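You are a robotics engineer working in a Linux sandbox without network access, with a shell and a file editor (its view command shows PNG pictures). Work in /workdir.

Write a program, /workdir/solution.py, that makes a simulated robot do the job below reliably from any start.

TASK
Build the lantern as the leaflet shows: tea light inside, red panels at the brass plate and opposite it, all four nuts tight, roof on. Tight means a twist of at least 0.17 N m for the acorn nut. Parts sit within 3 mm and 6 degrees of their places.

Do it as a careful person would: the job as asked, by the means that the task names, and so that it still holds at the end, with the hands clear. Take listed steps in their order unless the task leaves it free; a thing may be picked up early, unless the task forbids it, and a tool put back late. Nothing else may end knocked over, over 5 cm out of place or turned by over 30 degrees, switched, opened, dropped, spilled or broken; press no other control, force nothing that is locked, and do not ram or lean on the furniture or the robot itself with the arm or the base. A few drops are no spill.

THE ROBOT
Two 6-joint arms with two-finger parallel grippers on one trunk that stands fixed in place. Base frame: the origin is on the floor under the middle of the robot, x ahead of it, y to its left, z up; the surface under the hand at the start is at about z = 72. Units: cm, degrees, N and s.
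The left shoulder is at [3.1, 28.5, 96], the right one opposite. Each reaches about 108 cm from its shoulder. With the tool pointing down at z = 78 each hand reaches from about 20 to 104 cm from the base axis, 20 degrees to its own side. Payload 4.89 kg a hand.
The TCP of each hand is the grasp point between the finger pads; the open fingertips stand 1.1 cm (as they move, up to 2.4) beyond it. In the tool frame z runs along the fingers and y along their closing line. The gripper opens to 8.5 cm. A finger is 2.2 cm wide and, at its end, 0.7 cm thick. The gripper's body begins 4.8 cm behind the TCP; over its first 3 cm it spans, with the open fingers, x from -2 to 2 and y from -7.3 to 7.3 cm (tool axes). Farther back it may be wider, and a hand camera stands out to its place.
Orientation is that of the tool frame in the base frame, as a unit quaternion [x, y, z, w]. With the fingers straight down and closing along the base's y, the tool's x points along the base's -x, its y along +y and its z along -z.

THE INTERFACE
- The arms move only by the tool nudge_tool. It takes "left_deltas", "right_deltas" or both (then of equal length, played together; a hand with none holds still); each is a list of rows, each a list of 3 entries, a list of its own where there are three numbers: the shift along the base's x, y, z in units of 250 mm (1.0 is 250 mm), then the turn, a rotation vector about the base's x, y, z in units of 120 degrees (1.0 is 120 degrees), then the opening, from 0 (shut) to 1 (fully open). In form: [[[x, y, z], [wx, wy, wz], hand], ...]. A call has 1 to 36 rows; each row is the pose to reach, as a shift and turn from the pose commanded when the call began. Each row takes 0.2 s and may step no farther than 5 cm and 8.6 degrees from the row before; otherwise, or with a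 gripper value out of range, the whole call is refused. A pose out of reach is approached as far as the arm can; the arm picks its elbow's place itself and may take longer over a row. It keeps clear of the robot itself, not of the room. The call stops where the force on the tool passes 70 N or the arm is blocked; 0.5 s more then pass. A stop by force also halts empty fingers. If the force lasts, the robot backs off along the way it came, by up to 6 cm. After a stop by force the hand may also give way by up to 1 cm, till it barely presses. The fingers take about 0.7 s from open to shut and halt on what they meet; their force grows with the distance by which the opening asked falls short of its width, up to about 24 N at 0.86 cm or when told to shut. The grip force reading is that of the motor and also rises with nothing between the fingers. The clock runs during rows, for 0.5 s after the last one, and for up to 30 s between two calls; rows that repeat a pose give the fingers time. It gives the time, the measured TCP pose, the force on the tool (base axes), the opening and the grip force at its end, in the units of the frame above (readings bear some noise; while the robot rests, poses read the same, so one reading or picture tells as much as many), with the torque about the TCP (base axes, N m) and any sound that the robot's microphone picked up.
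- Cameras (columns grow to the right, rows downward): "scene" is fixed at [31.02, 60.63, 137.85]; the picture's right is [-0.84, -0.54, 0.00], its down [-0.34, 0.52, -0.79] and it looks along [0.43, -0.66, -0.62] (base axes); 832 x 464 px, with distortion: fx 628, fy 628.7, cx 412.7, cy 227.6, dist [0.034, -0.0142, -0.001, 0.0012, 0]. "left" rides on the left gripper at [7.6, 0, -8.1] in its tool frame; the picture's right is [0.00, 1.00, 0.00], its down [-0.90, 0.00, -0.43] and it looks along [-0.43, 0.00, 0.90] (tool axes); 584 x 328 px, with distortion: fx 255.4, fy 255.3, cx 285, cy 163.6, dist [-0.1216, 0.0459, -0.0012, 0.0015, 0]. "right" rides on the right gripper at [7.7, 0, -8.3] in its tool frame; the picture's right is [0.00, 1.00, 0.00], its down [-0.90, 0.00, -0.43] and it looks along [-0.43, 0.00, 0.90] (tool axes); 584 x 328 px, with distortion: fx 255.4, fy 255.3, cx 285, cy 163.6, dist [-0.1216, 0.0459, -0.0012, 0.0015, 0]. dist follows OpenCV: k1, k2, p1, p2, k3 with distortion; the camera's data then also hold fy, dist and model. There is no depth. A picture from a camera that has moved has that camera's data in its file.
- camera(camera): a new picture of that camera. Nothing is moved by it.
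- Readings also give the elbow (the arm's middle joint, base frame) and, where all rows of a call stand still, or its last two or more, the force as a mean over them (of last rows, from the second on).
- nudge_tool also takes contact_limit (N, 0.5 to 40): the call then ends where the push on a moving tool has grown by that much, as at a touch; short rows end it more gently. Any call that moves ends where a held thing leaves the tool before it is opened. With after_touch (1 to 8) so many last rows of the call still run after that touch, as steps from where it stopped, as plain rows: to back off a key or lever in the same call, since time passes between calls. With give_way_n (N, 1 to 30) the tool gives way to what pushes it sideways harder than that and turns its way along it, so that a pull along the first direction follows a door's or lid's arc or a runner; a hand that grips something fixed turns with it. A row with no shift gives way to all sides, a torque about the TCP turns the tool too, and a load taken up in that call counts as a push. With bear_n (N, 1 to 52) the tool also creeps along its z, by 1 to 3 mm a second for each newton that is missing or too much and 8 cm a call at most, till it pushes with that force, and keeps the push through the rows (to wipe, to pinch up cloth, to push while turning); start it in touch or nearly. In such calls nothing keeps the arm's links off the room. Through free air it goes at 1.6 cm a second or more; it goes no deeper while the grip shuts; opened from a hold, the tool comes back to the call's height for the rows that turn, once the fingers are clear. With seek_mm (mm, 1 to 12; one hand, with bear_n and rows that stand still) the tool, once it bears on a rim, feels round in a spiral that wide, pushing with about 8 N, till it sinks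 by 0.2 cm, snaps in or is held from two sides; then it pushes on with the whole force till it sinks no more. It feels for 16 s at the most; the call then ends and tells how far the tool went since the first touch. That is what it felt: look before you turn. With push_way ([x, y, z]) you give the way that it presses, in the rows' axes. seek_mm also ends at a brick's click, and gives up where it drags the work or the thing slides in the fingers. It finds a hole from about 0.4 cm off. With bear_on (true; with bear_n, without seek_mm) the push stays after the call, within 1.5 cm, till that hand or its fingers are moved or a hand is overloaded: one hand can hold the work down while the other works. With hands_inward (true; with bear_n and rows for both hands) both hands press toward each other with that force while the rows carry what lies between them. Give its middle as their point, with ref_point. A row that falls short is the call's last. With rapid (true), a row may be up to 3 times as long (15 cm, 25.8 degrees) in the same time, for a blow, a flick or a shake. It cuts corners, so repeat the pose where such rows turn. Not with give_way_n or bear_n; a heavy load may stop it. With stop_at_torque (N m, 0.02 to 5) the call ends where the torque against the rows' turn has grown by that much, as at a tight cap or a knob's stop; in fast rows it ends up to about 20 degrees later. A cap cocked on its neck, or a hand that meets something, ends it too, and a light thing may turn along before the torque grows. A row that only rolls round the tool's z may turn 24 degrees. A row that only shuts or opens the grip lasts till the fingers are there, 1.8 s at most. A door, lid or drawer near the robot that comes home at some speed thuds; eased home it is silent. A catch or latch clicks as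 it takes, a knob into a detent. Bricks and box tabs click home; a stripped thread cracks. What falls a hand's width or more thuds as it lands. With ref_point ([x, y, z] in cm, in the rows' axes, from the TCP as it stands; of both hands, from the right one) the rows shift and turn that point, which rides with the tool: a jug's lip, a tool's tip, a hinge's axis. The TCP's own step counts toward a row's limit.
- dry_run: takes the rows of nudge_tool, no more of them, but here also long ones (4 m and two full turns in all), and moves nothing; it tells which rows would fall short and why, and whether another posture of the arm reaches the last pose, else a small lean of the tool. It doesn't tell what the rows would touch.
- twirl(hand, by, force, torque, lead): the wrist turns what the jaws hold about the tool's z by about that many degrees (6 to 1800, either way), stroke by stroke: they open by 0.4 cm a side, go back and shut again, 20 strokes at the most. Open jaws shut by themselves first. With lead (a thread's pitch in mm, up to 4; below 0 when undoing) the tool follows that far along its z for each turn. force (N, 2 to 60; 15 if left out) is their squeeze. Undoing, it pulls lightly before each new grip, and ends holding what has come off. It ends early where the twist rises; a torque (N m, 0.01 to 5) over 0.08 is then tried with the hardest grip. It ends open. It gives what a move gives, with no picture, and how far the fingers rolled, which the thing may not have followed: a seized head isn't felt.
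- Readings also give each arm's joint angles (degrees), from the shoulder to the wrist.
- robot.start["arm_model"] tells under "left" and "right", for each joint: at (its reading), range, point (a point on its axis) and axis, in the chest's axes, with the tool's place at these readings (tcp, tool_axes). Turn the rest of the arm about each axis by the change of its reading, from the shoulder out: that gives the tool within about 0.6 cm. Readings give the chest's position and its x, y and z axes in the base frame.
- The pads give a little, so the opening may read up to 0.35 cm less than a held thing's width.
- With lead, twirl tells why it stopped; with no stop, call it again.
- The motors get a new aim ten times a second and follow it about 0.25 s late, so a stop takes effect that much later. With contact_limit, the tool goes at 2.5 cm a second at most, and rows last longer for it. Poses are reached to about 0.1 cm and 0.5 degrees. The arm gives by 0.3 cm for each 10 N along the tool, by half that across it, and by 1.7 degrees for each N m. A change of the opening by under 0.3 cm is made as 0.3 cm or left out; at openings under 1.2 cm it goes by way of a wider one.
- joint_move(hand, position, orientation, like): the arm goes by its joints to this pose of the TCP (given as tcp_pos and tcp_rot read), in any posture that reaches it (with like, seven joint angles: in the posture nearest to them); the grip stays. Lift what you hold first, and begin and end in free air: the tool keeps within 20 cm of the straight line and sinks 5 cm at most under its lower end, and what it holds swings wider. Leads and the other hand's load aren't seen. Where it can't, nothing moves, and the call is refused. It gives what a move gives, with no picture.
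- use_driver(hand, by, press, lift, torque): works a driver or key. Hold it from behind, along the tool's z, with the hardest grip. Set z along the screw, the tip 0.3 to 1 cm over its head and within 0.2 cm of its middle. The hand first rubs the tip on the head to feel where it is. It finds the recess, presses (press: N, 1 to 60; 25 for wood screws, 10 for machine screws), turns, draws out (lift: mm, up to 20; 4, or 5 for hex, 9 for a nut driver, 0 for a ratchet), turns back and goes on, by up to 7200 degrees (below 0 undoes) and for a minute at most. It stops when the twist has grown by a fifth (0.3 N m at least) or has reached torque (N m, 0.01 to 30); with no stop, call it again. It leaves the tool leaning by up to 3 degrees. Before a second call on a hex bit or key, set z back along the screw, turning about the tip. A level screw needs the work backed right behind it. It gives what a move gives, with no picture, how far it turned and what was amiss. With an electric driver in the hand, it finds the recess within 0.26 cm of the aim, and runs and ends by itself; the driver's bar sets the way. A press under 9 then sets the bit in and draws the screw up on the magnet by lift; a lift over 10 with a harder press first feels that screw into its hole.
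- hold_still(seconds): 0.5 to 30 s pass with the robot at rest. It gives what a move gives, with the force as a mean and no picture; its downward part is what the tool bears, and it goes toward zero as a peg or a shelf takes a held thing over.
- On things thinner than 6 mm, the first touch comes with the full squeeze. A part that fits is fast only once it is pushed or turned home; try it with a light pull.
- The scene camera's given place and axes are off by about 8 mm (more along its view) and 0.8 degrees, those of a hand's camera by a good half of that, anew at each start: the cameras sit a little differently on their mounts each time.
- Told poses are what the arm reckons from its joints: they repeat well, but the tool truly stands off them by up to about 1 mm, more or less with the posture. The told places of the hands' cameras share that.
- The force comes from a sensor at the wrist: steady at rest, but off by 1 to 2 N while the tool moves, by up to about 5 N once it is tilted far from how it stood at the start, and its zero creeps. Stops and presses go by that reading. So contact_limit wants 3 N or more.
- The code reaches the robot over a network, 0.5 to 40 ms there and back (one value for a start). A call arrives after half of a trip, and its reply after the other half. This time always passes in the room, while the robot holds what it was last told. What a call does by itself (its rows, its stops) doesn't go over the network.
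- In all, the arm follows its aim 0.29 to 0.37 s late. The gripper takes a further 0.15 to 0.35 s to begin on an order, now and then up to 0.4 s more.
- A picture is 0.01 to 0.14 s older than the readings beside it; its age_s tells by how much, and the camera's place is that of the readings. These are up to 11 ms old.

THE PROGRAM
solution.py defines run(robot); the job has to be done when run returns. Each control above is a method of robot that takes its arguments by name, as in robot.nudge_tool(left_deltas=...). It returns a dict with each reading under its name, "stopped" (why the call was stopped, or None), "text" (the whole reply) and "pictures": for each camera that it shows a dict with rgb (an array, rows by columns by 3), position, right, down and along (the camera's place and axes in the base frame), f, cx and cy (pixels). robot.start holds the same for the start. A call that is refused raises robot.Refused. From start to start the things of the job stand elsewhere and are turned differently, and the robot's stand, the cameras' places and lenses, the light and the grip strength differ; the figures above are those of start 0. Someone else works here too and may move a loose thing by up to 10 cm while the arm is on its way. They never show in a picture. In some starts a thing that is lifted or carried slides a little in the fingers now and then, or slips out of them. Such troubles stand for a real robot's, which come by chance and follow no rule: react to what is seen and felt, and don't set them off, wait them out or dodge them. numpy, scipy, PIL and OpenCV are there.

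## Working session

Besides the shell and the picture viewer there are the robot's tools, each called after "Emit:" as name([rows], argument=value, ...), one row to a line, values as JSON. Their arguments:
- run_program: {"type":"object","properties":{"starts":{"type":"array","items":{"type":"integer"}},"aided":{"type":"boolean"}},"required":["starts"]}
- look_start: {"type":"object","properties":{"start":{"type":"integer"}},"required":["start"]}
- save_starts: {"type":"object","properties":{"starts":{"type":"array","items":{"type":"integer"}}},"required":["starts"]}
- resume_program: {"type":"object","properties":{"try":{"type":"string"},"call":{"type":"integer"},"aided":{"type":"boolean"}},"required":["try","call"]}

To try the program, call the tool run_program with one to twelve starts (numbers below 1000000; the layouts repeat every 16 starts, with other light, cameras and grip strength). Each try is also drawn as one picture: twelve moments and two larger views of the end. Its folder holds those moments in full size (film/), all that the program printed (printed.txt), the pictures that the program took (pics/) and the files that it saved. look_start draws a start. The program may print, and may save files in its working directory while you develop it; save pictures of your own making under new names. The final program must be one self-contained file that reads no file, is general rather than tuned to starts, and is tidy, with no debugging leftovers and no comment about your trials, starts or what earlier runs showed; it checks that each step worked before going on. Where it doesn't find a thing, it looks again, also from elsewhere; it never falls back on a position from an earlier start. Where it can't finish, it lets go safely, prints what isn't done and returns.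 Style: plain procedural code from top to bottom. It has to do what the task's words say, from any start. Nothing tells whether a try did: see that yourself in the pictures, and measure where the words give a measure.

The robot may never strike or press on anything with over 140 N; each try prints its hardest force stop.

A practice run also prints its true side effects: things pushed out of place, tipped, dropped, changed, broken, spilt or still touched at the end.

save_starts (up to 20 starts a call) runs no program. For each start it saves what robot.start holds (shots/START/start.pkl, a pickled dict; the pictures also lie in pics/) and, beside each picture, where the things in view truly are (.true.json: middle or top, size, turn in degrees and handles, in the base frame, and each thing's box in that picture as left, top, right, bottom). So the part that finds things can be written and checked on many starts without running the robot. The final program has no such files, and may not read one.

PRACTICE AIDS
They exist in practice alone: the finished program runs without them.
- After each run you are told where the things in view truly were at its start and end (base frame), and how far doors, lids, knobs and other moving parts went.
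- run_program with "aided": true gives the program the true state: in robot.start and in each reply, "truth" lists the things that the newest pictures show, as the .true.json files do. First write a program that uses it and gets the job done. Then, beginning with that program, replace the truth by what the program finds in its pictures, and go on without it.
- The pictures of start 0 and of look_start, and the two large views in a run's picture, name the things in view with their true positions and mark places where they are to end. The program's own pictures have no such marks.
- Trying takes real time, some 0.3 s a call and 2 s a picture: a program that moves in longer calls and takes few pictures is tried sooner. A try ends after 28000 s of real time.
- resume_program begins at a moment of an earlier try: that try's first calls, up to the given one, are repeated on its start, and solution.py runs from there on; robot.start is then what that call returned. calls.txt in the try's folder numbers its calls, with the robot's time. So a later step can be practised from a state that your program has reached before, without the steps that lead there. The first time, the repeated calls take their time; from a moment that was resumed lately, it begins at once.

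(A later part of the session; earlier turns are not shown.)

```bash
cd /workdir && cat src/a_head.py src/b_robot.py src/c_parts.py
```

```text
"""Builds the star and tree lantern.

Units are cm, degrees, N and N m. A pose is a 4x4 matrix in the robot's base frame. A part's own frame has
its origin in the middle of its foot and z pointing up. A box is a row of its centre, axes and half sizes.
"""
import contextlib
import itertools

import cv2
import numpy as np
from numpy.linalg import inv, norm
from scipy.ndimage import maximum_filter
from scipy.spatial.transform import Rotation

HANDS = ("left", "right")
OTHER = dict(zip(HANDS, HANDS[::-1]))
X, Y, Z = np.eye(3)

# What is known so far: the robot, its last reply, the openings asked for, the cameras' mounts and the things.
STATE = {}


class Trouble(Exception):
    """A step did not work."""


# ---------------------------------------------------------------------------------------------- geometry

def pose(place=(0, 0, 0), turn=(0, 0, 0)):
    matrix = np.eye(4)
    matrix[:3, :3] = cv2.Rodrigues(np.radians(np.asarray(turn, float)))[0]
    matrix[:3, 3] = place
    return matrix


def spin(degrees):
    return pose(turn=degrees * Z)


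def shifted(at, by):
    return pose(by) @ at


def placed(at, place):
    return shifted(at, place - at[:3, 3])


def apply(at, points):
    return np.asarray(points, float) @ at[:3, :3].T + at[:3, 3]


def turn_of(at):
    return Rotation.from_matrix(at[:3, :3]).as_rotvec(degrees=True)


def angle(a, b):
    return np.degrees(np.arctan2(norm(np.cross(a, b)), np.dot(a, b)))


def tilt_of(at):
    return angle(at[:3, 2], Z)


def yaw_of(at):
    return np.degrees(np.arctan2(at[1, 0] - at[0, 1], at[0, 0] + at[1, 1]))


def distance(a, b):
    return norm(a[:3, 3] - b[:3, 3])


def box(x, y, z):
    """The box that spans the given ranges."""
    spans = np.array([x, y, z], float)
    return np.concatenate([spans.mean(1), np.eye(3).ravel(), np.abs(spans[:, 1] - spans[:, 0]) / 2])[None]


def moved(at, boxes):
    axes = boxes[:, 3:12].reshape(-1, 3, 3) @ at[:3, :3].T
    return np.hstack([apply(at, boxes[:, :3]), axes.reshape(-1, 9), boxes[:, 12:]])


def gap(these, those):
    """The least distance between two sets of boxes, by separating axes; below 0 where they overlap."""
    apart = these[:, None, :3] - those[None, :, :3]
    near = norm(apart, axis=2) - norm(these[:, None, 12:], axis=2) - norm(those[None, :, 12:], axis=2) < 3
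    i, j = np.nonzero(near)
    if not len(i):
        return 3.0
    a, b = these[i, 3:12].reshape(-1, 3, 3), those[j, 3:12].reshape(-1, 3, 3)
    axes = np.concatenate([a, b, np.cross(a[:, :, None], b[:, None]).reshape(-1, 9, 3)], axis=1)
    lengths = norm(axes, axis=2)
    spread = (np.abs(axes @ a.transpose(0, 2, 1)) @ these[i, 12:, None]
              + np.abs(axes @ b.transpose(0, 2, 1)) @ those[j, 12:, None])
    gaps = (np.abs(axes @ apart[i, j][:, :, None]) - spread)[:, :, 0] / np.maximum(lengths, 1e-6)
    return min(3.0, np.where(lengths > 1e-3, gaps, -np.inf).max(axis=1).min())


def hidden(eye, points, boxes, slack=0.25):
    """Which points have a box between them and the eye."""
    rays, axes = points - eye, boxes[:, 3:12].reshape(-1, 3, 3)
    start, along = axes @ (eye - boxes[:, :3])[:, :, None], axes @ rays.T + 1e-12
    middle, half = -start / along, boxes[:, 12:, None] / np.abs(along)
    enter, leave = (middle - half).max(axis=1), (middle + half).min(axis=1)
    return ((enter < leave) & (leave > 0) & (enter < 1 - slack / norm(rays, axis=1))).any(axis=0)


# --------------------------------------------------------------------------------------------- the robot

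DOWN = pose(turn=180 * Y)
SHOULDERS = {"left": np.array([6.0, 42.0, 96.0]), "right": np.array([6.0, -42.0, 96.0])}
PARKED = {"left": pose((48, 45, 104)) @ DOWN, "right": pose((48, -45, 104)) @ DOWN}
FULL_OPENING = 8.5
LINK_RADIUS = 6.7


def tip_depth(opening):
    """How far the fingertips stand beyond the TCP."""
    return np.sqrt(5.6 ** 2 - (opening / 2 - 0.6) ** 2) - 3.2


def hand_boxes(opening):
    """The fingers, the gripper's body, the camera and the wrist, in the tool's frame."""
    tip, inner = tip_depth(opening), opening / 2
    boxes = [box((-1.9, 1.9), (-4.0, 4.0), (-10.3, -4.8)), box((-3.8, 3.8), (-3.8, 3.8), (-19, -10.2)),
             box((-5.6, -3.5), (-1.7, 1.7), (-12.4, -7.9)), box((3.7, 10.0), (-1.3, 1.3), (-12.6, -8.4)),
             box((-6, 6), (-6, 6), (-31, -19))]
    for side in (-1, 1):
        boxes += [box((-1.1, 1.1), (side * inner, side * (inner + 0.8)), (tip - 2.0, tip)),
                  box((-1.15, 1.15), (side * inner, side * (inner + 1.35)), (tip - 4.0, tip - 2.0)),
                  box((-1.4, 1.4), (side * inner, side * (inner + 2.9)), (tip - 5.6, tip - 4.0)),
                  box((-1.9, 1.9), (side * 0.8 * inner, side * min(inner + 4.4, 7.2)), (-7.5, tip - 5.6)),
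                  box((-1.0, 1.0), (side * 3, side * 7.2), (-9.5, -5.5))]
    return np.vstack(boxes)


def lean_and_yaw(tool):
    """A tool's orientation as a lean from pointing straight down (rotation vector) and a turn about that."""
    axis = np.cross(-Z, tool[:3, 2])
    lean = axis / max(norm(axis), 1e-9) * angle(-Z, tool[:3, 2])
    return lean, yaw_of(pose(turn=-lean) @ tool @ DOWN)


def tool_pose(place, yaw=0.0, lean=(0, 0, 0)):
    return pose(place, lean) @ spin(yaw) @ DOWN


def arm_links(hand, tool):
    """For a pose of the tool: the arm's heading, and from the shoulder its forearm's end, its bend and its wrist."""
    wrist, offset = apply(tool, -24.2 * Z) - SHOULDERS[hand], 13.4 if hand == "left" else -13.4
    heading = np.arctan2(wrist[1], wrist[0]) + np.arcsin(offset / max(norm(wrist[:2]), 14))
    ahead, across = np.array([np.cos(heading), np.sin(heading), 0]), np.array([-np.sin(heading), np.cos(heading), 0])
    link = np.cross(tool[:3, 2], across)
    bend = wrist - 10 * link / norm(link)
    return ahead, bend + offset * across, bend, wrist


def spare_reach(hand, tool):
    """How much farther the arm could stretch, fold or bend at this pose; below 0 if it can't take the pose."""
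    lean, yaw = lean_and_yaw(tool)
    _, forearm_end, bend, wrist = arm_links(hand, tool)
    to_other_arm = norm((SHOULDERS[hand] + wrist - PARKED[OTHER[hand]][:3, 3])[:2])
    spare_turn = min(56 - norm(lean), 136 - abs(yaw), 160 - angle(bend - wrist, tool[:3, 0]))
    return min(81 - norm(forearm_end), norm(wrist[:2]) - 28, to_other_arm - 22, spare_turn / 2)


def clearance(hand, tool, shape, others):
    """How far some boxes that ride on the tool, and the arm's links behind them, stay from other boxes."""
    ahead, forearm_end, bend, wrist = arm_links(hand, tool)
    span = min(norm(forearm_end), 81.6)
    rise = np.arctan2(forearm_end[2], forearm_end @ ahead) + np.arccos((span ** 2 + 270) / (85 * span))
    elbow = 42.5 * (np.cos(rise) * ahead + np.sin(rise) * Z)
    points = SHOULDERS[hand] + np.vstack([np.linspace(forearm_end, elbow, 12), np.linspace(bend, wrist, 4),
                                          np.linspace(1.2 * forearm_end - 0.2 * bend, bend, 7)])
    local = others[:, 3:12].reshape(-1, 3, 3) @ (points.T - others[:, :3, None])
    links = norm(np.maximum(np.abs(local) - others[:, 12:, None], 0), axis=1).min() - LINK_RADIUS
    return min(links, gap(moved(tool, shape), others))


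def reading(hand, name):
    return np.array(STATE["reply"][f"{hand}_{name}"], float)


def tool_of(hand):
    return pose(reading(hand, "tcp_pos"), Rotation.from_quat(reading(hand, "tcp_rot")).as_rotvec(degrees=True))


def between(start, goal, step):
    """Poses from start to goal; the wrist never winds through its stop."""
    (lean, yaw), (goal_lean, goal_yaw) = lean_and_yaw(start), lean_and_yaw(goal)
    count = int(max(distance(start, goal) / step, np.hypot(norm(goal_lean - lean), goal_yaw - yaw) / 7.5)) + 1
    return [tool_pose(start[:3, 3] + s * (goal[:3, 3] - start[:3, 3]), yaw + s * (goal_yaw - yaw),
                      lean + s * (goal_lean - lean)) for s in np.arange(1, count + 1) / count]


def follow(hand, path, opening=None, rest=0, **options):
    """Plays a list of tool poses. Returns why the arm stopped early, or None."""
    if opening is not None:
        STATE["opening"][hand] = min(opening, FULL_OPENING)
    path = list(path) + [path[-1]] * rest
    start = tool_of(hand)
    while path:
        count = next((i for i, at in enumerate(path[:36]) if norm(turn_of(at @ inv(start))) > 160), 36)
        rows = [[list((at[:3, 3] - start[:3, 3]) / 25), list(turn_of(at @ inv(start)) / 120),
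                 STATE["opening"][hand] / FULL_OPENING] for at in path[:count]]
        try:
            STATE["reply"] = STATE["robot"].nudge_tool(**{f"{hand}_deltas": rows}, **options)
        except STATE["robot"].Refused as refusal:
            raise Trouble(f"a move was refused ({refusal})") from refusal
        if STATE["reply"]["stopped"]:
            return STATE["reply"]["stopped"]
        if "leant on" in STATE["reply"]["text"]:
            return "the arm touched something"
        start, path = path[:count][-1], path[count:]
    return None


def move(hand, *goals, step=4.0, **options):
    stations = [tool_of(hand), *goals]
    return follow(hand, [at for a, b in zip(stations, goals) for at in between(a, b, step)], **options)


def shift(hand, by, **options):
    return move(hand, shifted(tool_of(hand), by), **options)


def set_opening(hand, opening):
    follow(hand, [tool_of(hand)], opening)
    return float(reading(hand, "opening"))


# --------------------------------------------------------------------------------------------- the parts

CORNERS = np.array([(1, 1), (-1, 1), (-1, -1), (1, -1)], float)
RODS = 4.8 * CORNERS
NO_BOXES = np.zeros((0, 15))


def flat(outline, z):
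    return np.column_stack([outline, np.full(len(outline), z)])


def circle(radius, count=24):
    turns = np.arange(count) * 2 * np.pi / count
    return radius * np.column_stack([np.cos(turns), np.sin(turns)])


def prism(outline, low, high):
    return np.vstack([flat(outline, low), flat(outline, high)])


def lathe(*profile):
    return np.vstack([flat(circle(radius), z) for radius, z in profile])


def column(half, low, high, at=(0, 0)):
    return box((at[0] - half, at[0] + half), (at[1] - half, at[1] + half), (low, high))


def drum(radius, low, high):
    bar = box((-radius, radius), (-0.38 * radius, 0.38 * radius), (low, high))
    return np.vstack([moved(spin(turn), bar) for turn in (0, 45, 90, 135)])


def four_times(boxes):
    return np.vstack([moved(spin(turn), boxes) for turn in (0, 90, 180, 270)])


def panel(colour, half_motif):
    motif = np.array(half_motif + [(-x, z) for x, z in half_motif[::-1] if x])
    return {"hulls": [(prism(CORNERS * (4.15, 0.15), 0, 8.9), colour)],
            "loops": [(np.insert(motif, 1, 0.15 * side, axis=1), side * Y, colour, -1) for side in (-1, 1)],
            "boxes": box((-4.15, 4.15), (-0.15, 0.15), (0, 8.9)), "shades": NO_BOXES, "middle": 4.45, "period": 180}


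FRAME_BARS = four_times(box((3, 6.5), (-6.5, 6.5), (0, 0.8)))
GROOVE = np.array([(1, 0.2, 9.6), (1, -0.2, 9.6), (1, -0.2, 0), (1, 0.2, 0)])
ACORN = lathe((0.8, 0), (1.2, 0.4), (1.2, 1.2), (1.11, 1.66), (0.85, 2.05), (0.46, 2.31), (0, 2.4))

# A part is seen by the edges of convex hulls and of flat loops. A loop faces one way and has its colour inside (1)
# or around it (-1). The boxes enclose the part, and the shades hide its own edges. The part looks the same after
# a turn by its period, which is 0 if it is round.
PARTS = {
    "base": {
        "hulls": [(prism(6.5 * CORNERS, 0, 1.8), "walnut")]
        + [(prism(rod + circle(0.3, 12), 11.3, 12.3), "steel") for rod in RODS],
        "loops": [], "boxes": column(6.5, 0, 1.8), "middle": 0.9, "period": 90,
        "shades": four_times(np.vstack([box((6.5, 7.8), (-3.1, 3.1), (0, 1.15)), column(0.3, 1.8, 11, RODS[0])]))},
    "tea light": {
        "hulls": [(lathe((1.83, 0), (1.85, 1.85)), "white"), (lathe((0.25, 2), (0.4, 2.7), (0.06, 3.7)), "amber")],
        "loops": [], "boxes": np.vstack([drum(1.85, 0, 1.85), column(0.35, 1.85, 3.7)]),
        "shades": np.vstack([drum(1.6, 0.1, 1.75), column(0.22, 1.85, 3.4)]), "middle": 0.95, "period": 0},
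    "post": {
        "hulls": [(prism(CORNERS, 0, 9.6), "wood")],
        "loops": [(flat(outline, z), side * Z, "dark", 1) for z, side in ((0, -1), (9.6, 1))
                  for outline in [circle(0.37)] + [0.2 * CORNERS + 0.8 * way for way in circle(1, 4)]]
        + [(apply(spin(turn), GROOVE), apply(spin(turn), X), "dark", 1) for turn in (0, 90, 180, 270)],
        "boxes": column(1, 0, 9.6), "shades": NO_BOXES, "middle": 4.8, "period": 90},
    "red panel": panel("red", [(0, 7.48), (0.79, 5.57), (2.85, 5.41), (1.28, 4.06), (1.76, 2.05), (0, 3.13)]),
    "green panel": panel("green", [(0, 7.6), (1.25, 5.82), (0.62, 5.82), (1.85, 4.17), (1.05, 4.17), (2.5, 2.35),
                                   (0.42, 2.35), (0.42, 1.4)]),
    "frame": {
        "hulls": [(prism(6.5 * CORNERS, 0, 0.8), "walnut")],
        "loops": [(flat(3 * CORNERS, z), side * Z, "walnut", -1) for z in (0, 0.8) for side in (-1, 1)]
        + [(flat(rod + circle(0.38), z), side * Z, "dark", 1) for rod in RODS for z, side in ((0, -1), (0.8, 1))],
        "boxes": FRAME_BARS, "shades": FRAME_BARS, "middle": 0.4, "period": 90},
    "nut": {
        "hulls": [(ACORN, "brass")],
        "loops": [(flat(circle(0.33), 0), -Z, "dark", 1)],
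        "boxes": np.vstack([drum(1.2, 0.3, 1.7), drum(0.8, 0, 2.3)]), "shades": NO_BOXES, "middle": 1.2, "period": 0},
    "roof": {
        "hulls": [(np.vstack([prism(3.5 * CORNERS, 0.55, 0.85), flat(0.4 * CORNERS, 3)]), "red"),
                  (lathe((0.87, 3.55), (0.87, 4.9)), "wood")],
        "loops": [], "shades": np.vstack([column(2.0, 0, 1.7), column(0.55, 1.7, 4.8)]), "middle": 1.2, "period": 90,
        "boxes": np.vstack([column(2.9, 0, 0.55), column(3.5, 0.55, 1.1), column(2.4, 1.1, 2), column(1.1, 2, 2.8),
                            drum(0.87, 2.8, 4.9)])},
}

# Where the parts belong, in the leaflet's order and in the frame of the base, whose brass plate is on its -x side.
SLOTS = {
    "tea light": [pose(1.2 * Z)],
    "post": [pose((*rod, 1.2)) for rod in RODS],
    "red panel": [spin(turn) @ pose((0, 4.8, 1.8)) for turn in (90, 270)],
    "green panel": [spin(turn) @ pose((0, 4.8, 1.8)) for turn in (0, 180)],
    "frame": [pose(10.8 * Z)],
    "nut": [pose((*rod, 11.6)) for rod in RODS],
    "roof": [pose(11.05 * Z)],
}

# The work board with its holders and what stands round it, seen from the middle of the base's foot.
ROWS = (-7, -1, 5, 11)
PINS = np.vstack([column(0.3, 0, 1.7, (x, 15)) for x in ROWS] + [column(0.3, 1.8, 12.3, rod) for rod in RODS])
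HOLDERS = np.vstack(
    [four_times(box((6.5, 7.7), (-3, 3), (0, 1)))]
    + [box((x + 0.2 * side, x + 1.2 * side), (23, 30), (0, 1.2)) for x in ROWS for side in (-1, 1)]
    + [box((x - 0.6, x + 0.6), (-34.6, -19.4), (0, 1.2)) for x in (2.3, 11.7)])
TABLE, BOARD = box((-39, 45), (-48, 70), (-9, -0.9)), box((-12.1, 15.9), (-36, 36), (-5, 0))
LEAFLET, LAUNDRY = moved(pose(19.6 * X, 30 * Y), box((0, 8), (-21, 21), (-2, 30))), box((-16, 30), (38.5, 70), (-1, 6))
BENCH = np.vstack([TABLE, BOARD, LEAFLET, LAUNDRY, PARTS["base"]["boxes"], HOLDERS])


def middle_of(kind, at):
    return apply(at, PARTS[kind]["middle"] * Z)


def foot_of(kind, at):
    """The height of a part's lowest point."""
    return min(apply(at, corners)[:, 2].min() for corners, _ in PARTS[kind]["hulls"] + [([0 * Z], None)])


def boxes_of(thing):
    return moved(thing["at"], PARTS[thing["kind"]]["boxes"])


def at_the_lantern(thing):
    """Whether a thing is on, in or over the base."""
    return gap(boxes_of(thing), moved(STATE["bench"], column(6.5, 0, 30))) < 0.2


def other_things(but=None):
    return np.vstack([NO_BOXES] + [boxes_of(thing) for thing in STATE["things"] if thing is not but])


def obstacles(but=None, pins=True, giver=True):
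    """The boxes of the bench, of all known things but one, and of a hand that holds something out."""
    boxes = [moved(STATE["bench"], np.vstack([BENCH, PINS]) if pins else BENCH)]
    if giver and STATE["giver"]:
        boxes.append(moved(tool_of(STATE["giver"]), hand_boxes(reading(STATE["giver"], "opening"))))
    return np.vstack(boxes + [other_things(but)])
```

```bash
cd /workdir && cat src/g_plan.py
```

```text
# ------------------------------------------------------------------------------------- planning the moves

def grips_at(point, width, bites, turned=np.eye(4), pitches=range(-120, 121, 15), cost=0.0, roll=0):
    """Ways to hold a part at a point: the fingertips reach a bite beyond it, and the tool may pitch about it."""
    return [{"pose": pose(point) @ turned @ pose(turn=pitch * Y) @ DOWN @ pose(turn=roll * X)
             @ pose((side, 0, bite - tip_depth(width))),
             "point": np.array(point, float), "width": width,
             "cost": cost + abs(pitch) / 30 + 4 * (bites[0] - bite) + 2 * abs(side)}
            for pitch in pitches for bite in bites
            for side in ((0, -0.45, 0.45) if pitch and bite < 1 and width < 4 else (0,))]


def edge_grips(height, face, pitch, roll):
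    """Ways to hold a panel by its side edges, coming toward one of its faces; one that lies aslant is held aslant."""
    sin_pitch, sin_roll = np.abs(np.sin(np.radians([pitch, roll])))
    cos_pitch, cos_roll = np.cos(np.radians([pitch, roll]))
    bites = (np.array([0.6, 0.3, 0.08]) - 1.1 * sin_pitch) / cos_pitch + 4.15 * sin_roll
    return grips_at(height * Z, 8.3 * cos_roll + 0.3 * sin_roll, bites, spin(90) @ pose(turn=90 * face * Y), [pitch],
                    8 + abs(height - 4.45) / 2 + abs(pitch) / 10 + abs(roll) / 10, roll)


ALL_ROUND = range(-180, 180, 15)
TOP_GRIPS = grips_at((0, 0, 7.6), 0.3, (1.2,))
RIM = ((-2.9, 7.6), (2.9, 7.6), (-2.9, 4.5), (2.9, 4.5), (-2.9, 1.4), (2.9, 1.4), (0, 1.4))
PANEL_GRIPS = (TOP_GRIPS
               + [grip for x, z in RIM for grip in grips_at((x, 0, z), 0.3, (1.0,), pitches=ALL_ROUND, cost=5)]
               + [grip for height, face in itertools.product((4.45, 3, 5.9, 1.5, 7.4), (-1, 1))
                  for pitch, roll in itertools.product((0, -20, 20, -35, 35), (0, -20, 20))
                  for grip in edge_grips(height, face, pitch, roll)])
GRIPS = {
    "tea light": grips_at((0, 0, 1.25), 3.7, (0.4, 0.1), pitches=ALL_ROUND),
    "post": grips_at((0, 0, 8.0), 2.0, (1.4, 0.6, 0.2)) + grips_at((0, 0, 4.8), 2.0, (0.6, 0.2), cost=4),
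    "red panel": PANEL_GRIPS,
    "green panel": PANEL_GRIPS,
    "frame": [grip for y in (-4.75, 4.75)
              for grip in grips_at((0, y, 0.4), 3.5, (0.9, 0.5, 0.2), pitches=(0, -15, 15))],
    "nut": grips_at((0, 0, 0.95), 2.4, (0.55, 0.3), pitches=ALL_ROUND)
    + grips_at((0, 0, 1.2), 2.4, (0.6, 0.3), pose(turn=90 * X), ALL_ROUND, 8)
    + grips_at((0, -0.07, 1.13), 2.6, (0.6, 0.3), pose(turn=45 * X), ALL_ROUND, 10),
    "roof": grips_at((0, 0, 4.2), 1.75, (1.0, 0.6)) + grips_at((0, 0, 0.7), 7.0, (0.4,), pitches=ALL_ROUND, cost=10),
}

# How far above its place a part first meets what guides it.
ENTRIES = {"tea light": 0.6, "post": 11.1, "red panel": 9.0, "green panel": 9.0, "frame": 1.5, "nut": 0.7, "roof": 0.55}

# The tilts with which a part may be set down on the table, the most useful first.
RESTING_TILTS = {"tea light": (0, 15, 30, 90), "post": (0, 90), "red panel": (90,), "green panel": (90,), "frame": (0,),
                 "nut": (0, 12, 24, 45, 90, 123), "roof": (0, 15, 30, 90)}

# How far a route may rise, and swing back toward the robot and to one side.
SWINGS = ((0, 0), (8, 0), (18, 0), (0, 7), (0, -7), (0, 14), (0, -14), (10, 7), (10, -7), (20, 7), (20, -7))
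DETOURS = [(rise, *swing) for rise in (0, 2, 4, 7, 11, 16) for swing in SWINGS]


def whim(size):
    """A random cost that grows with each setback, so that what failed is not tried again in the same way."""
    return STATE["random"].uniform(0, size * min(STATE["setbacks"], 6))


def tried(place, way):
    """A cost for going at a place in a way that did not work before."""
    count = sum(norm(place - before) < 1.5 and angle(way, how) < 20 for before, how in STATE["tries"])
    return (0, 5, np.inf)[min(count, 2)]


def equal_poses(kind, at, flips=False):
    """All poses that a part's symmetry doesn't tell from this one."""
    if not PARTS[kind]["period"]:
        at = at @ spin(np.degrees(np.arctan2(at[2, 1], at[2, 0])) if tilt_of(at) > 1 else -yaw_of(at))
    poses = [at @ spin(turn) for turn in range(0, 360, PARTS[kind]["period"] or 15)]
    if flips and kind in ("post", "frame"):
        poses += [at @ pose(2 * PARTS[kind]["middle"] * Z, 180 * Y) for at in poses]
    return poses


def effort(hand, tool):
    """How awkward a pose is for an arm; infinite if it is out of reach."""
    spare = spare_reach(hand, tool) if tool[2, 2] < -0.5 else -10
    if spare < 0:
        return np.inf
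    lean, yaw = lean_and_yaw(tool)
    return norm(lean) / 30 + (yaw / 100) ** 2 + max(0, 3 - spare) / 2 + abs(tool[1, 3] - SHOULDERS[hand][1]) / 20


def can_back_off(hand, tool):
    return min(spare_reach(hand, tool @ pose(-5 * Z)), spare_reach(hand, shifted(tool, 3 * Z))) > -0.5


def finger_room(hand, tool, width, others):
    """The opening with which the hand best comes to a grip and leaves it, and a cost for the tightness there."""
    best, shut = (None, np.inf), clearance(hand, tool, hand_boxes(width), others)
    for spare, cost in ((2.4, 0), (1.2, 1.5)) if shut > 0.04 else ():
        opening = min(width + spare, FULL_OPENING)
        rooms = [clearance(hand, tool @ pose(-back * Z), hand_boxes(opening), others) - 0.1 * back
                 for back in (0, 2, 5)]
        if min(rooms) > 0.04:
            best = min(best, (opening, cost + 15 * max(0, 0.35 - min(*rooms, shut))), key=lambda option: option[1])
    return best


def can_take_over(hand, kind, at, giving, others):
    """Whether a hand can grip the top of a panel that the other hand holds out, and then put it in its place."""
    return any(effort(hand, at @ grip["pose"]) < np.inf and spare_reach(hand, at @ grip["pose"] @ pose(-5 * Z)) > 0
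               and finger_room(hand, at @ grip["pose"], 0.3, giving)[1] < np.inf
               and best_target(hand, kind, grip, slot_targets(kind)[:1], others)["cost"] < np.inf
               for at in equal_poses(kind, at) for grip in TOP_GRIPS)


def best_target(hand, kind, grip, targets, others):
    """Where a part that is held in this way is best set down."""
    options = []
    for target in targets:
        suits = target["giver"] in (None, hand) and grip["width"] < target["widest"]
        for at in equal_poses(kind, target["at"]) if suits else ():
            tool = at @ grip["pose"]
            cost = target["cost"] + effort(hand, tool)
            if cost < np.inf:
                options.append((cost + effort(hand, shifted(tool, (target["entry"] + 2.5) * Z)), at, target))
    best, shape = {"cost": np.inf}, hand_boxes(grip["width"])
    for cost, at, target in sorted(options, key=lambda option: option[0])[:25]:
        if cost >= best["cost"]:
            break
        tool = at @ grip["pose"]
        opening, tightness = finger_room(hand, tool, grip["width"], others)
        above = moved(shifted(tool, (target["entry"] + 1) * Z), shape)
        if cost + tightness < best["cost"] and gap(above, others) > 0.1 and can_back_off(hand, tool):
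            if not target["giver"] or can_take_over(OTHER[hand], kind, at, moved(tool, shape), others):
                best = {**target, "at": at, "opening": opening, "cost": cost + tightness}
    return best


def best_plan(thing, targets):
    """The best hand, grip and target for a thing, or None."""
    kind, others, ends = thing["kind"], obstacles(thing), {}
    grips = [grip for grip in GRIPS[kind]
             if gap(moved(grip["pose"], hand_boxes(min(grip["width"] + 1.2, FULL_OPENING))), PARTS[kind]["boxes"]) > 0]
    options = [(grip["cost"] + effort(hand, at @ grip["pose"]) + whim(1), hand, at, i)
               for hand in HANDS if hand != STATE["giver"]
               for at in equal_poses(kind, thing["at"], True) for i, grip in enumerate(grips)]
    best = {"cost": np.inf}
    for cost, hand, at, i in sorted(options, key=lambda option: option[0]):
        if cost >= best["cost"]:
            break
        if (hand, i) not in ends:
            ends[hand, i] = best_target(hand, kind, grips[i], targets, obstacles(thing, giver=False))
        tool = at @ grips[i]["pose"]
        cost += ends[hand, i]["cost"] + tried(tool[:3, 3], tool[:3, 2])
        if cost < best["cost"] and can_back_off(hand, tool):
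            opening, tightness = finger_room(hand, tool, grips[i]["width"], others)
            if cost + tightness < best["cost"]:
                best = {"cost": cost + tightness, "hand": hand, "at": at, "grip": grips[i], "opening": opening,
                        "target": ends[hand, i]}
    return best if best["cost"] < np.inf else None


def free_slots(kind):
    taken = [thing["slot"] for thing in STATE["things"] if thing["kind"] == kind]
    return [index for index in range(len(SLOTS[kind])) if index not in taken]


def resting_places(thing, tilt):
    """Places on the bare table before the board where a thing can be set down with a tilt."""
    kind, others, places = thing["kind"], other_things(thing), []
    for heading in range(0, 360, 90 if tilt else 360):
        turn = spin(heading) @ pose(turn=tilt * X) @ pose(-PARTS[kind]["middle"] * Z)
        spots = [STATE["bench"] @ pose((x, y, -0.9 - foot_of(kind, turn)))
                 for x in (-21, -27) for y in (-12, 0, 12, -24, 24)]
        places += [at @ turn for at in spots if gap(moved(at, column(6.5, -3, 5)), others) > 1][:3]
    return places


def target_at(at, entry=1.2, slot=None, cost=0.0, widest=FULL_OPENING, giver=None):
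    """A place to bring a part to: its slot, a resting place, or where a giver holds it out to the other hand."""
    return {"at": at, "entry": entry, "slot": slot, "cost": cost, "widest": widest, "giver": giver}


def slot_targets(kind):
    return [target_at(STATE["base"] @ SLOTS[kind][slot], ENTRIES[kind], slot) for slot in free_slots(kind)]


def halfway_targets(thing, in_the_air):
    """Lists of places where a thing can wait for a better grip, the most useful first."""
    kind, bench = thing["kind"], STATE["bench"]
    if "panel" in kind:
        racks = [bench @ pose((x, 26.5, 0), 90 * Z) for x in ROWS]
        yield [target_at(at, cost=distance(at, thing["at"]) / 15, widest=1) for at in racks
               if gap(moved(at, PARTS[kind]["boxes"]), other_things(thing)) > 1]
    if "panel" in kind and in_the_air:
        middle = (bench[0, 3] - 21, 0, bench[2, 3] + 12)
        yield [target_at(pose(middle, tilt * side * X) @ spin(turn) @ pose(-4.45 * Z), 0, cost=tilt / 10, giver=hand)
               for hand, side in zip(HANDS, (1, -1)) for tilt, turn in ((45, 0), (45, 90), (85, 90))]
    for tilt in RESTING_TILTS[kind]:
        yield [target_at(at, cost=distance(at, thing["at"]) / 15) for at in resting_places(thing, tilt)]


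def plan_for(thing):
    """Plans to put a thing in its place, or failing that to bring it to where it can be gripped better."""
    kind, slots = thing["kind"], slot_targets(thing["kind"])
    if kind == "nut":
        slots = sorted(slots if tilt_of(thing["at"]) < 5 else [],
                       key=lambda slot: abs(slot["at"][0, 3] - thing["at"][0, 3]))
    for targets in itertools.chain(([slot] for slot in slots), halfway_targets(thing, not STATE["giver"])):
        plan = targets and best_plan(thing, targets)
        if plan:
            return plan
    return None


def elbow_room(thing, at, others):
    """How free a thing would lie at a pose: how far tall things are from it, and how well it is within reach."""
    middle = middle_of(thing["kind"], at)
    reach = max(spare_reach(hand, tool_pose(middle)) for hand in HANDS)
    space = moved(pose((*middle[:2], STATE["bench"][2, 3])), np.vstack([drum(radius, 3, 12) for radius in (4, 8)]))
    rooms = [gap(space[:4], others), gap(space[4:], others), gap(moved(at, PARTS[thing["kind"]]["boxes"]), others[2:])]
    return sum(np.minimum(rooms, (2, 1, 1))) + min(reach, 2) / 2


def ways_out(thing, others):
    """Shifts along the bench that would bring a thing into the open, the most promising first."""
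    kind, start, ways = thing["kind"], min(gap(boxes_of(thing), others[2:]), 0), []
    for way, length in itertools.product(flat(circle(1, 12), 0), (3, 6, 10)):
        passing = [shifted(thing["at"], way * step + 0.3 * Z) for step in np.arange(1, length + 1)]
        rubs = sum(max(0, start - gap(moved(at, PARTS[kind]["boxes"]), others[2:])) for at in passing)
        cost = 2 * rubs + length / 10 + whim(0.3) + tried(middle_of(kind, thing["at"]), way)
        if apply(inv(STATE["bench"]), passing[-1][:3, 3])[0] > -30:
            ways.append((cost - elbow_room(thing, passing[-1], others), way * length))
    return [way for _, way in sorted(ways, key=lambda option: option[0])]


def spots_on_top(thing):
    """Where fingertips can press on a lying post or panel without tipping it."""
    kind, at = thing["kind"], thing["at"]
    middle = middle_of(kind, at)
    if kind == "post" and tilt_of(at) > 75:
        return [middle + (middle[2] - foot_of(kind, at)) * Z]
    spots = apply(at, [(x, 0, z) for x in (0, -2.6, 2.6) for z in (4.45, 1.7, 7.2)])
    return [spot + 0.15 * Z for spot in spots if "panel" in kind and abs(at[2, 1]) > 0.9 and spot[2] < middle[2] + 0.2]


def spots_behind(thing, way):
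    """Where fingertips can go down beside a thing, so that they catch it when they move in a direction."""
    middle, foot = middle_of(thing["kind"], thing["at"]), foot_of(thing["kind"], thing["at"])
    aside, spots = np.cross(way, Z) * 2.5 * ("panel" in thing["kind"]), []
    for through, below in itertools.product((middle, middle + aside, middle - aside), (1, 0.05)):
        line = ([*(through - back * way)[:2], max(middle[2] - below, foot + 0.12)] for back in np.arange(1, 13, 0.4))
        spot = next(spot for spot in line if gap(column(1.2, foot, foot + 12, spot), boxes_of(thing)) > 0.2)
        if gap(column(0.8, spot[2] + 0.1, foot + 12, spot + 1.6 * way), boxes_of(thing)) < 0:
            spots.append(spot)
    return np.unique(spots, axis=0)


def nudge_plan(thing):
    """A hand, the pose of its shut fingers behind or on top of a thing, their shift, and whether they are on top."""
    others, fingers, middle = obstacles(thing), hand_boxes(0), middle_of(thing["kind"], thing["at"])
    turns = [tool_pose((0, 0, norm(lean) / 50), yaw, lean) @ pose(-tip_depth(0) * Z)
             for yaw in range(-90, 91, 45) for lean in flat([(0, 0), *circle(20, 4), *circle(38, 4)], 0)]
    for way in ways_out(thing, others)[:24]:
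        spots = [(spot, True) for spot in spots_on_top(thing)]
        spots += [(spot, False) for spot in spots_behind(thing, way / norm(way))]
        options = [(effort(hand, shifted(turn, spot)) + on_top + norm(np.cross(spot - middle, way / norm(way))) / 3,
                    hand, shifted(turn, spot), on_top)
                   for hand, turn, (spot, on_top) in itertools.product(HANDS, turns, spots)]
        for cost, hand, tool, on_top in sorted(options, key=lambda option: option[0]):
            path = [shifted(tool, 3 * Z), tool, *between(tool, shifted(tool, way), 1.5)]
            if cost < np.inf and (on_top or gap(moved(tool, fingers), boxes_of(thing)) > 0.1) and all(
                    spare_reach(hand, at) > 0 and clearance(hand, at, fingers, others) > 0.05 for at in path):
                return hand, tool, way, on_top
    raise Trouble(f"there is no way to get at the {thing['kind']}")


def within_reach(hand, tool):
    inward = (SHOULDERS[hand] - tool[:3, 3]) * (1, 1, 0)
    steps = (shifted(tool, step * inward / norm(inward)) for step in range(20))
    return next((at for at in steps if spare_reach(hand, at) > 0), tool)


def routes(hand, start, goal, loaded):
    """Ways from one pose to another: the straight one, then detours.

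    An empty hand rather goes over things. A load rather stays low and goes round them, but not by the table's edge.
    """
    yield [goal]
    top, front = max(start[2, 3], goal[2, 3]), min(start[0, 3], goal[0, 3]) - STATE["bench"][0, 3]
    for rise, back, aside in sorted(DETOURS, key=lambda way: way[0] * (2 if loaded else 0.4) + norm(way[1:])):
        if not (loaded and back and front - back < -30):
            stations = [shifted(start, (-back, 0, top + rise - start[2, 3])),
                        shifted(goal, (-back, aside, top + rise - goal[2, 3]))]
            yield [*(within_reach(hand, at) for at in stations), goal]


def travel(hand, goal, held=None):
    """Moves a hand to a pose by the first route that keeps it and what it holds clear of everything.

    A nut is carried round the frame's window, not over it.
    """
    start, others = tool_of(hand), obstacles(held)
    load = NO_BOXES if held is None else moved(held["in_hand"], PARTS[held["kind"]]["boxes"])
    shape = np.vstack([load, hand_boxes(STATE["opening"][hand] if held is None else held["grip"]["width"])])
    window = moved(STATE["bench"], column(3, 0, 50)) if held is not None and held["kind"] == "nut" else NO_BOXES

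    def room(at):
        return min(clearance(hand, at, shape, others), max(gap(moved(at, load), window), 0.7))

    ends, enough = [(at, room(at)) for at in (start, goal)], 1.8 if held is None else 2.4
    least_reach, best = min(spare_reach(hand, start), 0) - 1, (-1.6, None)
    for route in routes(hand, start, goal, held is not None):
        margin = 0
        for at in (at for a, b in zip([start, *route], route) for at in between(a, b, 1.2)):
            free, wanted = room(at), min(enough, *(had + 0.25 * distance(at, end) for end, had in ends))
            touches = free < min(0.15, ends[0][1], ends[1][1]) - 0.1
            margin = -np.inf if touches else min(margin, free + 0.1 - wanted, spare_reach(hand, at) - least_reach)
            if margin <= best[0]:
                break
        best = max(best, (margin, route), key=lambda option: option[0])
        if margin >= 0:
            break
    if best[1] is None:
        raise Trouble("the hand has no clear way")
    legs = [between(a, b, 3.0) for a, b in zip([start, *best[1]], best[1]) if norm(a - b) > 1e-6]
    stopped = legs and follow(hand, [at for leg in legs for at in leg + leg[-1:]])
    if stopped or distance(tool_of(hand), goal) > 1:
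        raise Trouble(stopped or "the hand did not get there")
```

```bash
cd /workdir && cat src/i_job.py
```

```text
# --------------------------------------------------------------------------------------- handling the parts

def feel_toward(hand, goal, step=0.4, limit=6):
    """Moves gently till the hand touches something. Returns how far it is left from the goal."""
    stopped = move(hand, goal, step=step, contact_limit=limit)
    if stopped and "as much as was asked" not in stopped:
        raise Trouble(stopped)
    return distance(tool_of(hand), goal)


def pull_on(hand):
    """The downward force on the tool, read at rest."""
    stopped = follow(hand, [tool_of(hand)], rest=2)
    if stopped:
        raise Trouble(stopped)
    return -reading(hand, "ft_force")[2]


def holds(hand, grip):
    return reading(hand, "opening") > max(grip["width"] - 0.45, 0.12)


def check_grip(hand, kind, grip):
    if not holds(hand, grip) or reading(hand, "opening") > grip["width"] + 0.45:
        raise Trouble(f"the {kind} is not between the fingers")


def reach_over_edges(hand, tool, others):
    """Brings the jaws round a thing that they hardly span: one finger goes down first and pushes it along a little."""
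    shape = hand_boxes(FULL_OPENING)
    side = max((-1, 1), key=lambda side: gap(moved(tool @ pose((0, 0.5 * side, -0.3)), shape), others))
    finger = pose((0, side * FULL_OPENING / 2, tip_depth(FULL_OPENING)))

    def hooked(out, roll, depth):
        return tool @ pose((0, side * out, depth)) @ finger @ pose(turn=side * roll * X) @ inv(finger)

    move(hand, hooked(0.35, 7, -2), step=1)
    depth = 0.3 - feel_toward(hand, hooked(0.35, 7, 0.3), 0.12, 3)
    move(hand, hooked(-0.22, 7, depth), step=0.2)
    move(hand, hooked(-0.22, 3.5, depth), hooked(-0.22, 0, depth))


def lift(hand, thing, rise, zero, opening):
    """Lifts a held thing. If it is stuck, or brings the lantern along, it is put back and let go."""
    start = tool_of(hand)
    thing["at"] = start @ thing["in_hand"]
    most = 2.5 if at_the_lantern(thing) else 6
    for height, limit in ((0.7, 20), (max(rise, 1.2), most + 3.5)):
        short = feel_toward(hand, within_reach(hand, shifted(start, height * Z)), 0.4, limit)
        if short > 0.5 or pull_on(hand) > zero + most:
            feel_toward(hand, start, 0.3, 12)
            let_go(hand, thing, opening)
            raise Trouble(f"the {thing['kind']} is stuck")


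def pick(thing, plan, views):
    hand, grip, kind = plan["hand"], plan["grip"], thing["kind"]
    tool = plan["at"] @ grip["pose"]
    STATE["tries"].append((tool[:3, 3], tool[:3, 2]))
    free_the_bench_for(hand)
    set_opening(hand, plan["opening"])
    travel(hand, tool @ pose(-5 * Z))
    zero, view, blockers = pull_on(hand), take_view(hand), obstacles(thing)[2:]
    at, _ = fit(kind, plan["at"], views + [view] * 2, blockers, (0.3, 0.3, 0.03, 0.3, 0.3, 3), (5, 3, 2, 2))
    if fit(kind, at, [view], blockers, (0.1, 0.1, 0.1, 1, 1, 1), (3, 3))[1] < 0.25:
        raise Trouble(f"the {kind} has been moved")
    tool = at @ grip["pose"]
    if grip["width"] > FULL_OPENING - 0.5:
        reach_over_edges(hand, tool, obstacles(thing))
    elif feel_toward(hand, tool @ pose(-2.5 * Z), 0.5) > 0.3 or feel_toward(hand, tool, 0.25, 5) > 0.3:
        raise Trouble(f"the fingers met something on their way to the {kind}")
    elif "panel" in kind and grip["width"] > 1:
        feel_toward(hand, tool @ pose(0.45 * Z), 0.12, 3)
        move(hand, tool_of(hand) @ pose(-0.15 * Z))
    set_opening(hand, max(grip["width"] - 1.5, 0))
    check_grip(hand, kind, grip)
    STATE["tries"].pop()
    if STATE["giver"]:
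        let_go(STATE["giver"], thing, FULL_OPENING)
    in_hand = inv(tool_of(hand)) @ at
    thing.update(grip=grip, in_hand=shifted(in_hand, -apply(in_hand, grip["point"])[1] * Y))
    STATE["held"] = hand, thing
    rises = (rise for rise in np.arange(1.5, 13, 0.5)
             if gap(moved(shifted(at, rise * Z), PARTS[kind]["boxes"]), obstacles(thing)) > 0.6)
    lift(hand, thing, next(rises, 3), zero, plan["opening"])


def nudge(thing):
    """Brings a thing that can't be gripped where it lies into the open, with the shut fingers and little force."""
    hand, tool, way, on_top = nudge_plan(thing)
    STATE["tries"].append((middle_of(thing["kind"], thing["at"]), way))
    free_the_bench_for(hand)
    set_opening(hand, 0)
    travel(hand, shifted(tool, 3 * Z))
    touched = feel_toward(hand, shifted(tool, -0.8 * on_top * Z), 0.1, 3) > 0.1
    if touched:
        shift(hand, (-0.08 if on_top else 0.12) * Z)
    start = tool_of(hand)
    feel_toward(hand, shifted(start, way), 0.3, 4.5 if on_top else 3.5)
    thing["at"] = shifted(thing["at"], tool_of(hand)[:3, 3] - start[:3, 3])
    shift(hand, 3 * Z - 0.3 * way / norm(way), step=1)


def hand_over(thing, plan):
    """Holds a thing out, and takes it with the other hand. Returns that hand's plan."""
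    giver = plan["hand"]
    travel(giver, plan["target"]["at"] @ inv(thing["in_hand"]), thing)
    check_grip(giver, thing["kind"], thing["grip"])
    thing["at"], STATE["giver"] = tool_of(giver) @ thing["in_hand"], giver
    plan = plan_for(thing)
    if plan is None:
        raise Trouble(f"the other hand can't take the {thing['kind']}")
    pick(thing, plan, [])
    free_the_bench_for(plan["hand"])
    return plan


def line_up(hand, thing, target):
    """Looks how the thing sits in the hand and where its target is now. Returns the tool's pose for the target."""
    kind, tool, view = thing["kind"], tool_of(hand), take_view(hand)
    check_grip(hand, kind, thing["grip"])
    guess, others = tool @ thing["in_hand"], obstacles(thing)
    turn = 10 if kind == "roof" else 0.5
    found = [fit(kind, guess, [view], others[2:], play, pivot=guess @ pose(thing["grip"]["point"]))
             for play in ((0.05, 0.2, 0.5, 0.3, 1, turn), (0.4, 0.2, 1, 0.5, 12, turn))]
    at, share = found[int(found[1][1] > found[0][1] + 0.1)]
    if share > 0.3:
        thing["in_hand"] = inv(tool) @ at
    goal = target["at"]
    if target["slot"] is not None:
        blockers = np.vstack([moved(at, PARTS[kind]["boxes"]), other_things(thing)])
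        base, share = fit("base", STATE["base"], [view], blockers, (0.1, 0.1, 0.01, 0, 0, 0.7), (4, 3, 2, 2))
        if share > 0.25:
            goal = base @ inv(STATE["base"]) @ goal
    return goal @ inv(thing["in_hand"])


def lower_into_place(hand, thing, seat, entry):
    """Lowers a held part gently, and tries a little to each side where it catches. Returns whether it went home.

    A long part may have slid down in the fingers unseen, so it may be home while the hand is still too high.
    """
    height = entry
    for poke in flat(np.vstack([(0, 0), circle(0.16, 8), circle(0.32, 8)]), 0):
        feel_toward(hand, shifted(seat, poke + (max(height, entry) + 0.8) * Z), 0.3, 4)
        if feel_toward(hand, shifted(seat, poke + (entry - 0.8) * Z), 0.06, 3) < 0.2:
            feel_toward(hand, shifted(seat, poke - 0.6 * Z), 0.22 if entry > 2 else 0.1, 5)
        check_grip(hand, thing["kind"], thing["grip"])
        height = tool_of(hand)[2, 3] - seat[2, 3]
        if height < min(2.6, entry / 2):
            return True
        if height < entry - 1.5:
            return False
    return False


def put(hand, thing, target):
    kind, threaded = thing["kind"], thing["kind"] == "nut" and target["slot"] is not None
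    hover = shifted(target["at"] @ inv(thing["in_hand"]), (target["entry"] + 2.5) * Z)
    travel(hand, hover, thing)
    zero = pull_on(hand)
    for _ in range(3):
        seat = line_up(hand, thing, target)
        if start_thread(hand, thing, seat, zero) if threaded else lower_into_place(hand, thing, seat, target["entry"]):
            let_go(hand, thing, target["opening"])
            thing["slot"] = target["slot"] if threaded else None
            return
        lift(hand, thing, hover[2, 3] - tool_of(hand)[2, 3], zero, target["opening"])
    raise Trouble(f"the {kind} does not go into its place")


def let_go(hand, thing, opening):
    thing["at"] = tool_of(hand) @ thing["in_hand"]
    set_opening(hand, opening)
    STATE["held"] = STATE["giver"] = None
    move(hand, tool_of(hand) @ pose(-5 * Z), step=1)


def seated_slot(thing):
    """The free place that a thing sits in, or None. A nut counts as soon as it is on a rod."""
    kind = thing["kind"]
    for index, at in itertools.product(free_slots(kind), equal_poses(kind, thing["at"], True)):
        error = inv(STATE["base"] @ SLOTS[kind][index]) @ at
        off = middle_of(kind, error) - PARTS[kind]["middle"] * Z
        if kind == "nut" and norm(off[:2]) < 0.6 and -0.5 < off[2] < 1.2:
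            return index
        turn = norm(turn_of(error)) if PARTS[kind]["period"] else tilt_of(error)
        if norm(off[:2]) < 0.45 and abs(off[2]) < 0.3 and turn < 6:
            return index
    return None


# ------------------------------------------------------------------------------------------------ the nuts

# The twist that a nut has to withstand, and the least that will do where the pads keep slipping before that.
FIRM_TWIST, LEAST_TWIST = 0.23, 0.19
NUT_OPENING = 4.2


def round_about(point, tool, degrees):
    return pose(point, degrees * Z) @ shifted(tool, -point)


def arc(point, tool, degrees, step=7.5):
    return [round_about(point, tool, turn) for turn in np.linspace(0, degrees, int(abs(degrees) / step + 1.99))[1:]]


def can_turn_nut(hand, tool, others):
    return spare_reach(hand, shifted(tool, 2 * Z)) > 0 and clearance(hand, tool, hand_boxes(2.4), others) > 0.15


def start_thread(hand, nut, seat, zero):
    """Sets a held nut on its rod and turns it. Returns whether it then stands a light pull."""
    move(hand, shifted(seat, 1.7 * Z), step=0.5)
    feel_toward(hand, seat, 0.1, 4)
    point, others = (tool_of(hand) @ nut["in_hand"])[:3, 3], obstacles(nut)
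    path = list(itertools.takewhile(lambda tool: can_turn_nut(hand, tool, others), arc(point, tool_of(hand), -240)))
    if path:
        follow(hand, path, stop_at_torque=0.15)
    check_grip(hand, "nut", nut["grip"])
    start = tool_of(hand)
    for height in np.arange(0.1, 0.75, 0.1):
        move(hand, shifted(start, height * Z))
        if pull_on(hand) > zero + 2:
            move(hand, shifted(start, (height - 0.1) * Z))
            return True
    return False


def stroke_plan(nut):
    """The hand, the first pose and the angle of the longest and most upright strokes that turn a nut."""
    place, others, best = (STATE["base"] @ SLOTS["nut"][nut["slot"]])[:3, 3], obstacles(nut), (np.inf,)
    grips = grips_at((0, 0, 0.95), 2.4, (0.6, 0.45, 0.3), pitches=(0, 8, -8, 16, -16, 24, -24, 32, -32))
    for hand, grip in itertools.product(HANDS, grips):
        first, span = None, 0
        for yaw in range(120, -121, -15) if grip["cost"] < best[0] else ():
            tool = pose(place, yaw * Z) @ grip["pose"]
            if not can_turn_nut(hand, tool, others):
                first = None
                continue
            first, span = (tool, 0) if first is None else (first, span + 15)
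            if span and span % 45 == 0:
                cost = 2 * grip["cost"] + 400 / span + effort(hand, first) / 4 + (hand != STATE["hand"]) / 2
                best = min(best, (cost, hand, first, span), key=lambda option: option[0])
    if len(best) == 1:
        raise Trouble("no hand can turn the nut")
    return best[1:]


def stroke(hand, point, first, span, step, **options):
    """Grips a nut, turns it, lets go and turns back. Returns whether the twist ended the turn."""
    stopped = follow(hand, [tool_of(hand)] + arc(point, first, -span, step), 0, **options)
    if stopped and "torque grew" not in stopped or not 2.0 < reading(hand, "opening") < 2.9:
        raise Trouble(stopped or "the nut is not between the fingers")
    set_opening(hand, NUT_OPENING)
    made = lean_and_yaw(first)[1] - lean_and_yaw(tool_of(hand))[1]
    follow(hand, arc(point, first, -made, 20)[-2::-1] + [first], rest=1, rapid=True)
    return bool(stopped)


def tighten(nut):
    """Runs a nut down its rod till it withstands the twist twice running, and looks whether it is down.

    The wrist springs back a little at such a stop, so the last strokes go on slowly while the pads slip.
    """
    hand, first, span = stroke_plan(nut)
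    seat, stops = STATE["base"] @ SLOTS["nut"][nut["slot"]], 0
    free_the_bench_for(hand)
    set_opening(hand, NUT_OPENING)
    travel(hand, shifted(first, 2 * Z) @ pose(-2 * Z))
    if feel_toward(hand, first, 0.3) > 0.3:
        raise Trouble("the fingers met something on their way to the nut")
    for turned in range(0, 4200, span):
        twist = FIRM_TWIST if turned < 3200 else LEAST_TWIST
        stops = stops + 1 if stroke(hand, seat[:3, 3], first, span, 7.5, stop_at_torque=twist) else 0
        if stops == 2:
            break
    for _ in range(0, 135, span):
        stroke(hand, seat[:3, 3], first, min(span, 135), 3)
    move(hand, tool_of(hand) @ pose(-5 * Z), step=1)
    nut["at"] = seat
    inspect(nut)
    if stops < 2 or nut["at"][2, 3] > seat[2, 3] + 0.3:
        raise Trouble("the nut does not come tight")
    nut["at"] = seat


# ------------------------------------------------------------------------------------------------- the job

def look_for_slot(thing):
    """Looks whether a thing sits in a free place. One that seems to miss it is looked at again, from more sides."""
    views = inspect(thing)
    if seated_slot(thing) is None and at_the_lantern(thing):
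        views = inspect(thing, 2)
    thing["slot"] = seated_slot(thing)
    if thing["slot"] is not None:
        thing["at"] = STATE["base"] @ SLOTS[thing["kind"]][thing["slot"]]
    return views


def check_posts():
    """A part that jammed may have lifted a post out of its socket. A post that is hidden is taken to be in place."""
    for post in (thing for thing in STATE["things"] if thing["kind"] == "post"):
        before, post["slot"] = dict(post), None
        try:
            look_for_slot(post)
        except Trouble:
            post.update(before)


def advance(kind):
    """Brings one more part of a kind into its place."""
    loose = [thing for thing in STATE["things"] if thing["kind"] == kind and thing["slot"] is None]
    if not loose:
        raise Trouble(f"no {kind} is to be seen")
    loose.sort(key=lambda thing: (not at_the_lantern(thing), thing["at"][0, 3]))
    thing = loose[STATE["setbacks"] // 2 % len(loose)]
    for _ in range(8):
        views = look_for_slot(thing)
        if thing["slot"] is None:
            plan = plan_for(thing)
            if plan is None:
                nudge(thing)
                raise Trouble(f"the {kind} had to be nudged into the open")
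            pick(thing, plan, views)
            if plan["target"]["giver"]:
                plan = hand_over(thing, plan)
            put(plan["hand"], thing, plan["target"])
        if thing["slot"] is not None:
            break
    else:
        raise Trouble(f"the {kind} does not stay in its place")
    if kind == "nut":
        try:
            tighten(thing)
        except Trouble:
            thing["slot"] = None
            raise


def set_aside(hand, thing):
    """Sets a held thing down in a free place, or failing that right below the hand."""
    try:
        free_the_bench_for(hand)
        for targets in halfway_targets(thing, False):
            target = best_target(hand, thing["kind"], thing["grip"], targets, obstacles(thing))
            if target["cost"] < np.inf:
                put(hand, thing, target)
                return
    except Trouble as trouble:
        print(f"Setback: {trouble}.")
    if holds(hand, thing["grip"]):
        shift(hand, -25 * Z, step=0.5, contact_limit=4)
        let_go(hand, thing, thing["grip"]["width"] + 1.2)


def withdraw(hand):
    """Brings a hand up clear of the bench, and points it straight down."""
    height = STATE["bench"][2, 3] + 20
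    if tool_of(hand)[2, 3] < height:
        set_opening(hand, max(STATE["opening"][hand], reading(hand, "opening") + 1.2))
        move(hand, tool_of(hand) @ pose(-4 * Z), step=1)
        move(hand, within_reach(hand, placed(tool_of(hand), [*tool_of(hand)[:2, 3], height + 1])), step=2)
    move(hand, within_reach(hand, tool_pose(tool_of(hand)[:3, 3], np.clip(lean_and_yaw(tool_of(hand))[1], -90, 90))))


def make_safe():
    """Sets down what a hand still holds, and brings both hands up clear of the bench."""
    holder, thing = STATE["held"] or (None, None)
    for hand in sorted(HANDS, key=lambda hand: hand == holder):
        if hand == holder and holds(hand, thing["grip"]):
            STATE["giver"] = None
            set_aside(hand, thing)
        withdraw(hand)
    STATE["held"] = STATE["giver"] = None


def get_bearings():
    views = calibrate("right", find_base())
    left = overview("left", [(-10, 8, 44, 0), (2, 20, 40, 0)])
    learn_pine(left[0])
    find_brass_plate(views + calibrate("left", left))


def still_to_place():
    """The kind of each part that is not yet in its place, in the leaflet's order."""
    return [kind for kind in SLOTS for _ in free_slots(kind)]


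def build():
    """Puts in all parts. After a setback it looks round anew and tries again."""
    lost, fewest = True, len(still_to_place())
    while still_to_place():
        kind = still_to_place()[0]
        try:
            if lost:
                survey(kind)
            if lost and STATE["setbacks"] % 3 == 2 and kind in ("red panel", "green panel", "frame"):
                check_posts()
            advance(still_to_place()[0])
            lost = False
            if len(still_to_place()) < fewest:
                STATE["setbacks"], STATE["tries"], fewest = 0, [], len(still_to_place())
        except Trouble as trouble:
            print(f"Setback: {trouble}.")
            STATE["setbacks"], lost = STATE["setbacks"] + 1, True
            if STATE["setbacks"] > 11:
                raise
            make_safe()


def run(robot):
    STATE.update(robot=robot, reply=robot.start, opening=dict.fromkeys(HANDS, FULL_OPENING), hand="right",
                 held=None, giver=None, mount_error={hand: np.eye(4) for hand in HANDS}, pine={},
                 bench=pose((76, 0, 73)), things=[], setbacks=0, tries=[], random=np.random.default_rng(0))
    try:
        get_bearings()
        build()
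        print("The lantern is built.")
    except Trouble as trouble:
        make_safe()
        print(f"Stopped: {trouble}. Not in place: {', '.join(still_to_place())}.")
    for hand in HANDS:
        with contextlib.suppress(Trouble):
            travel(hand, PARKED[hand])
```

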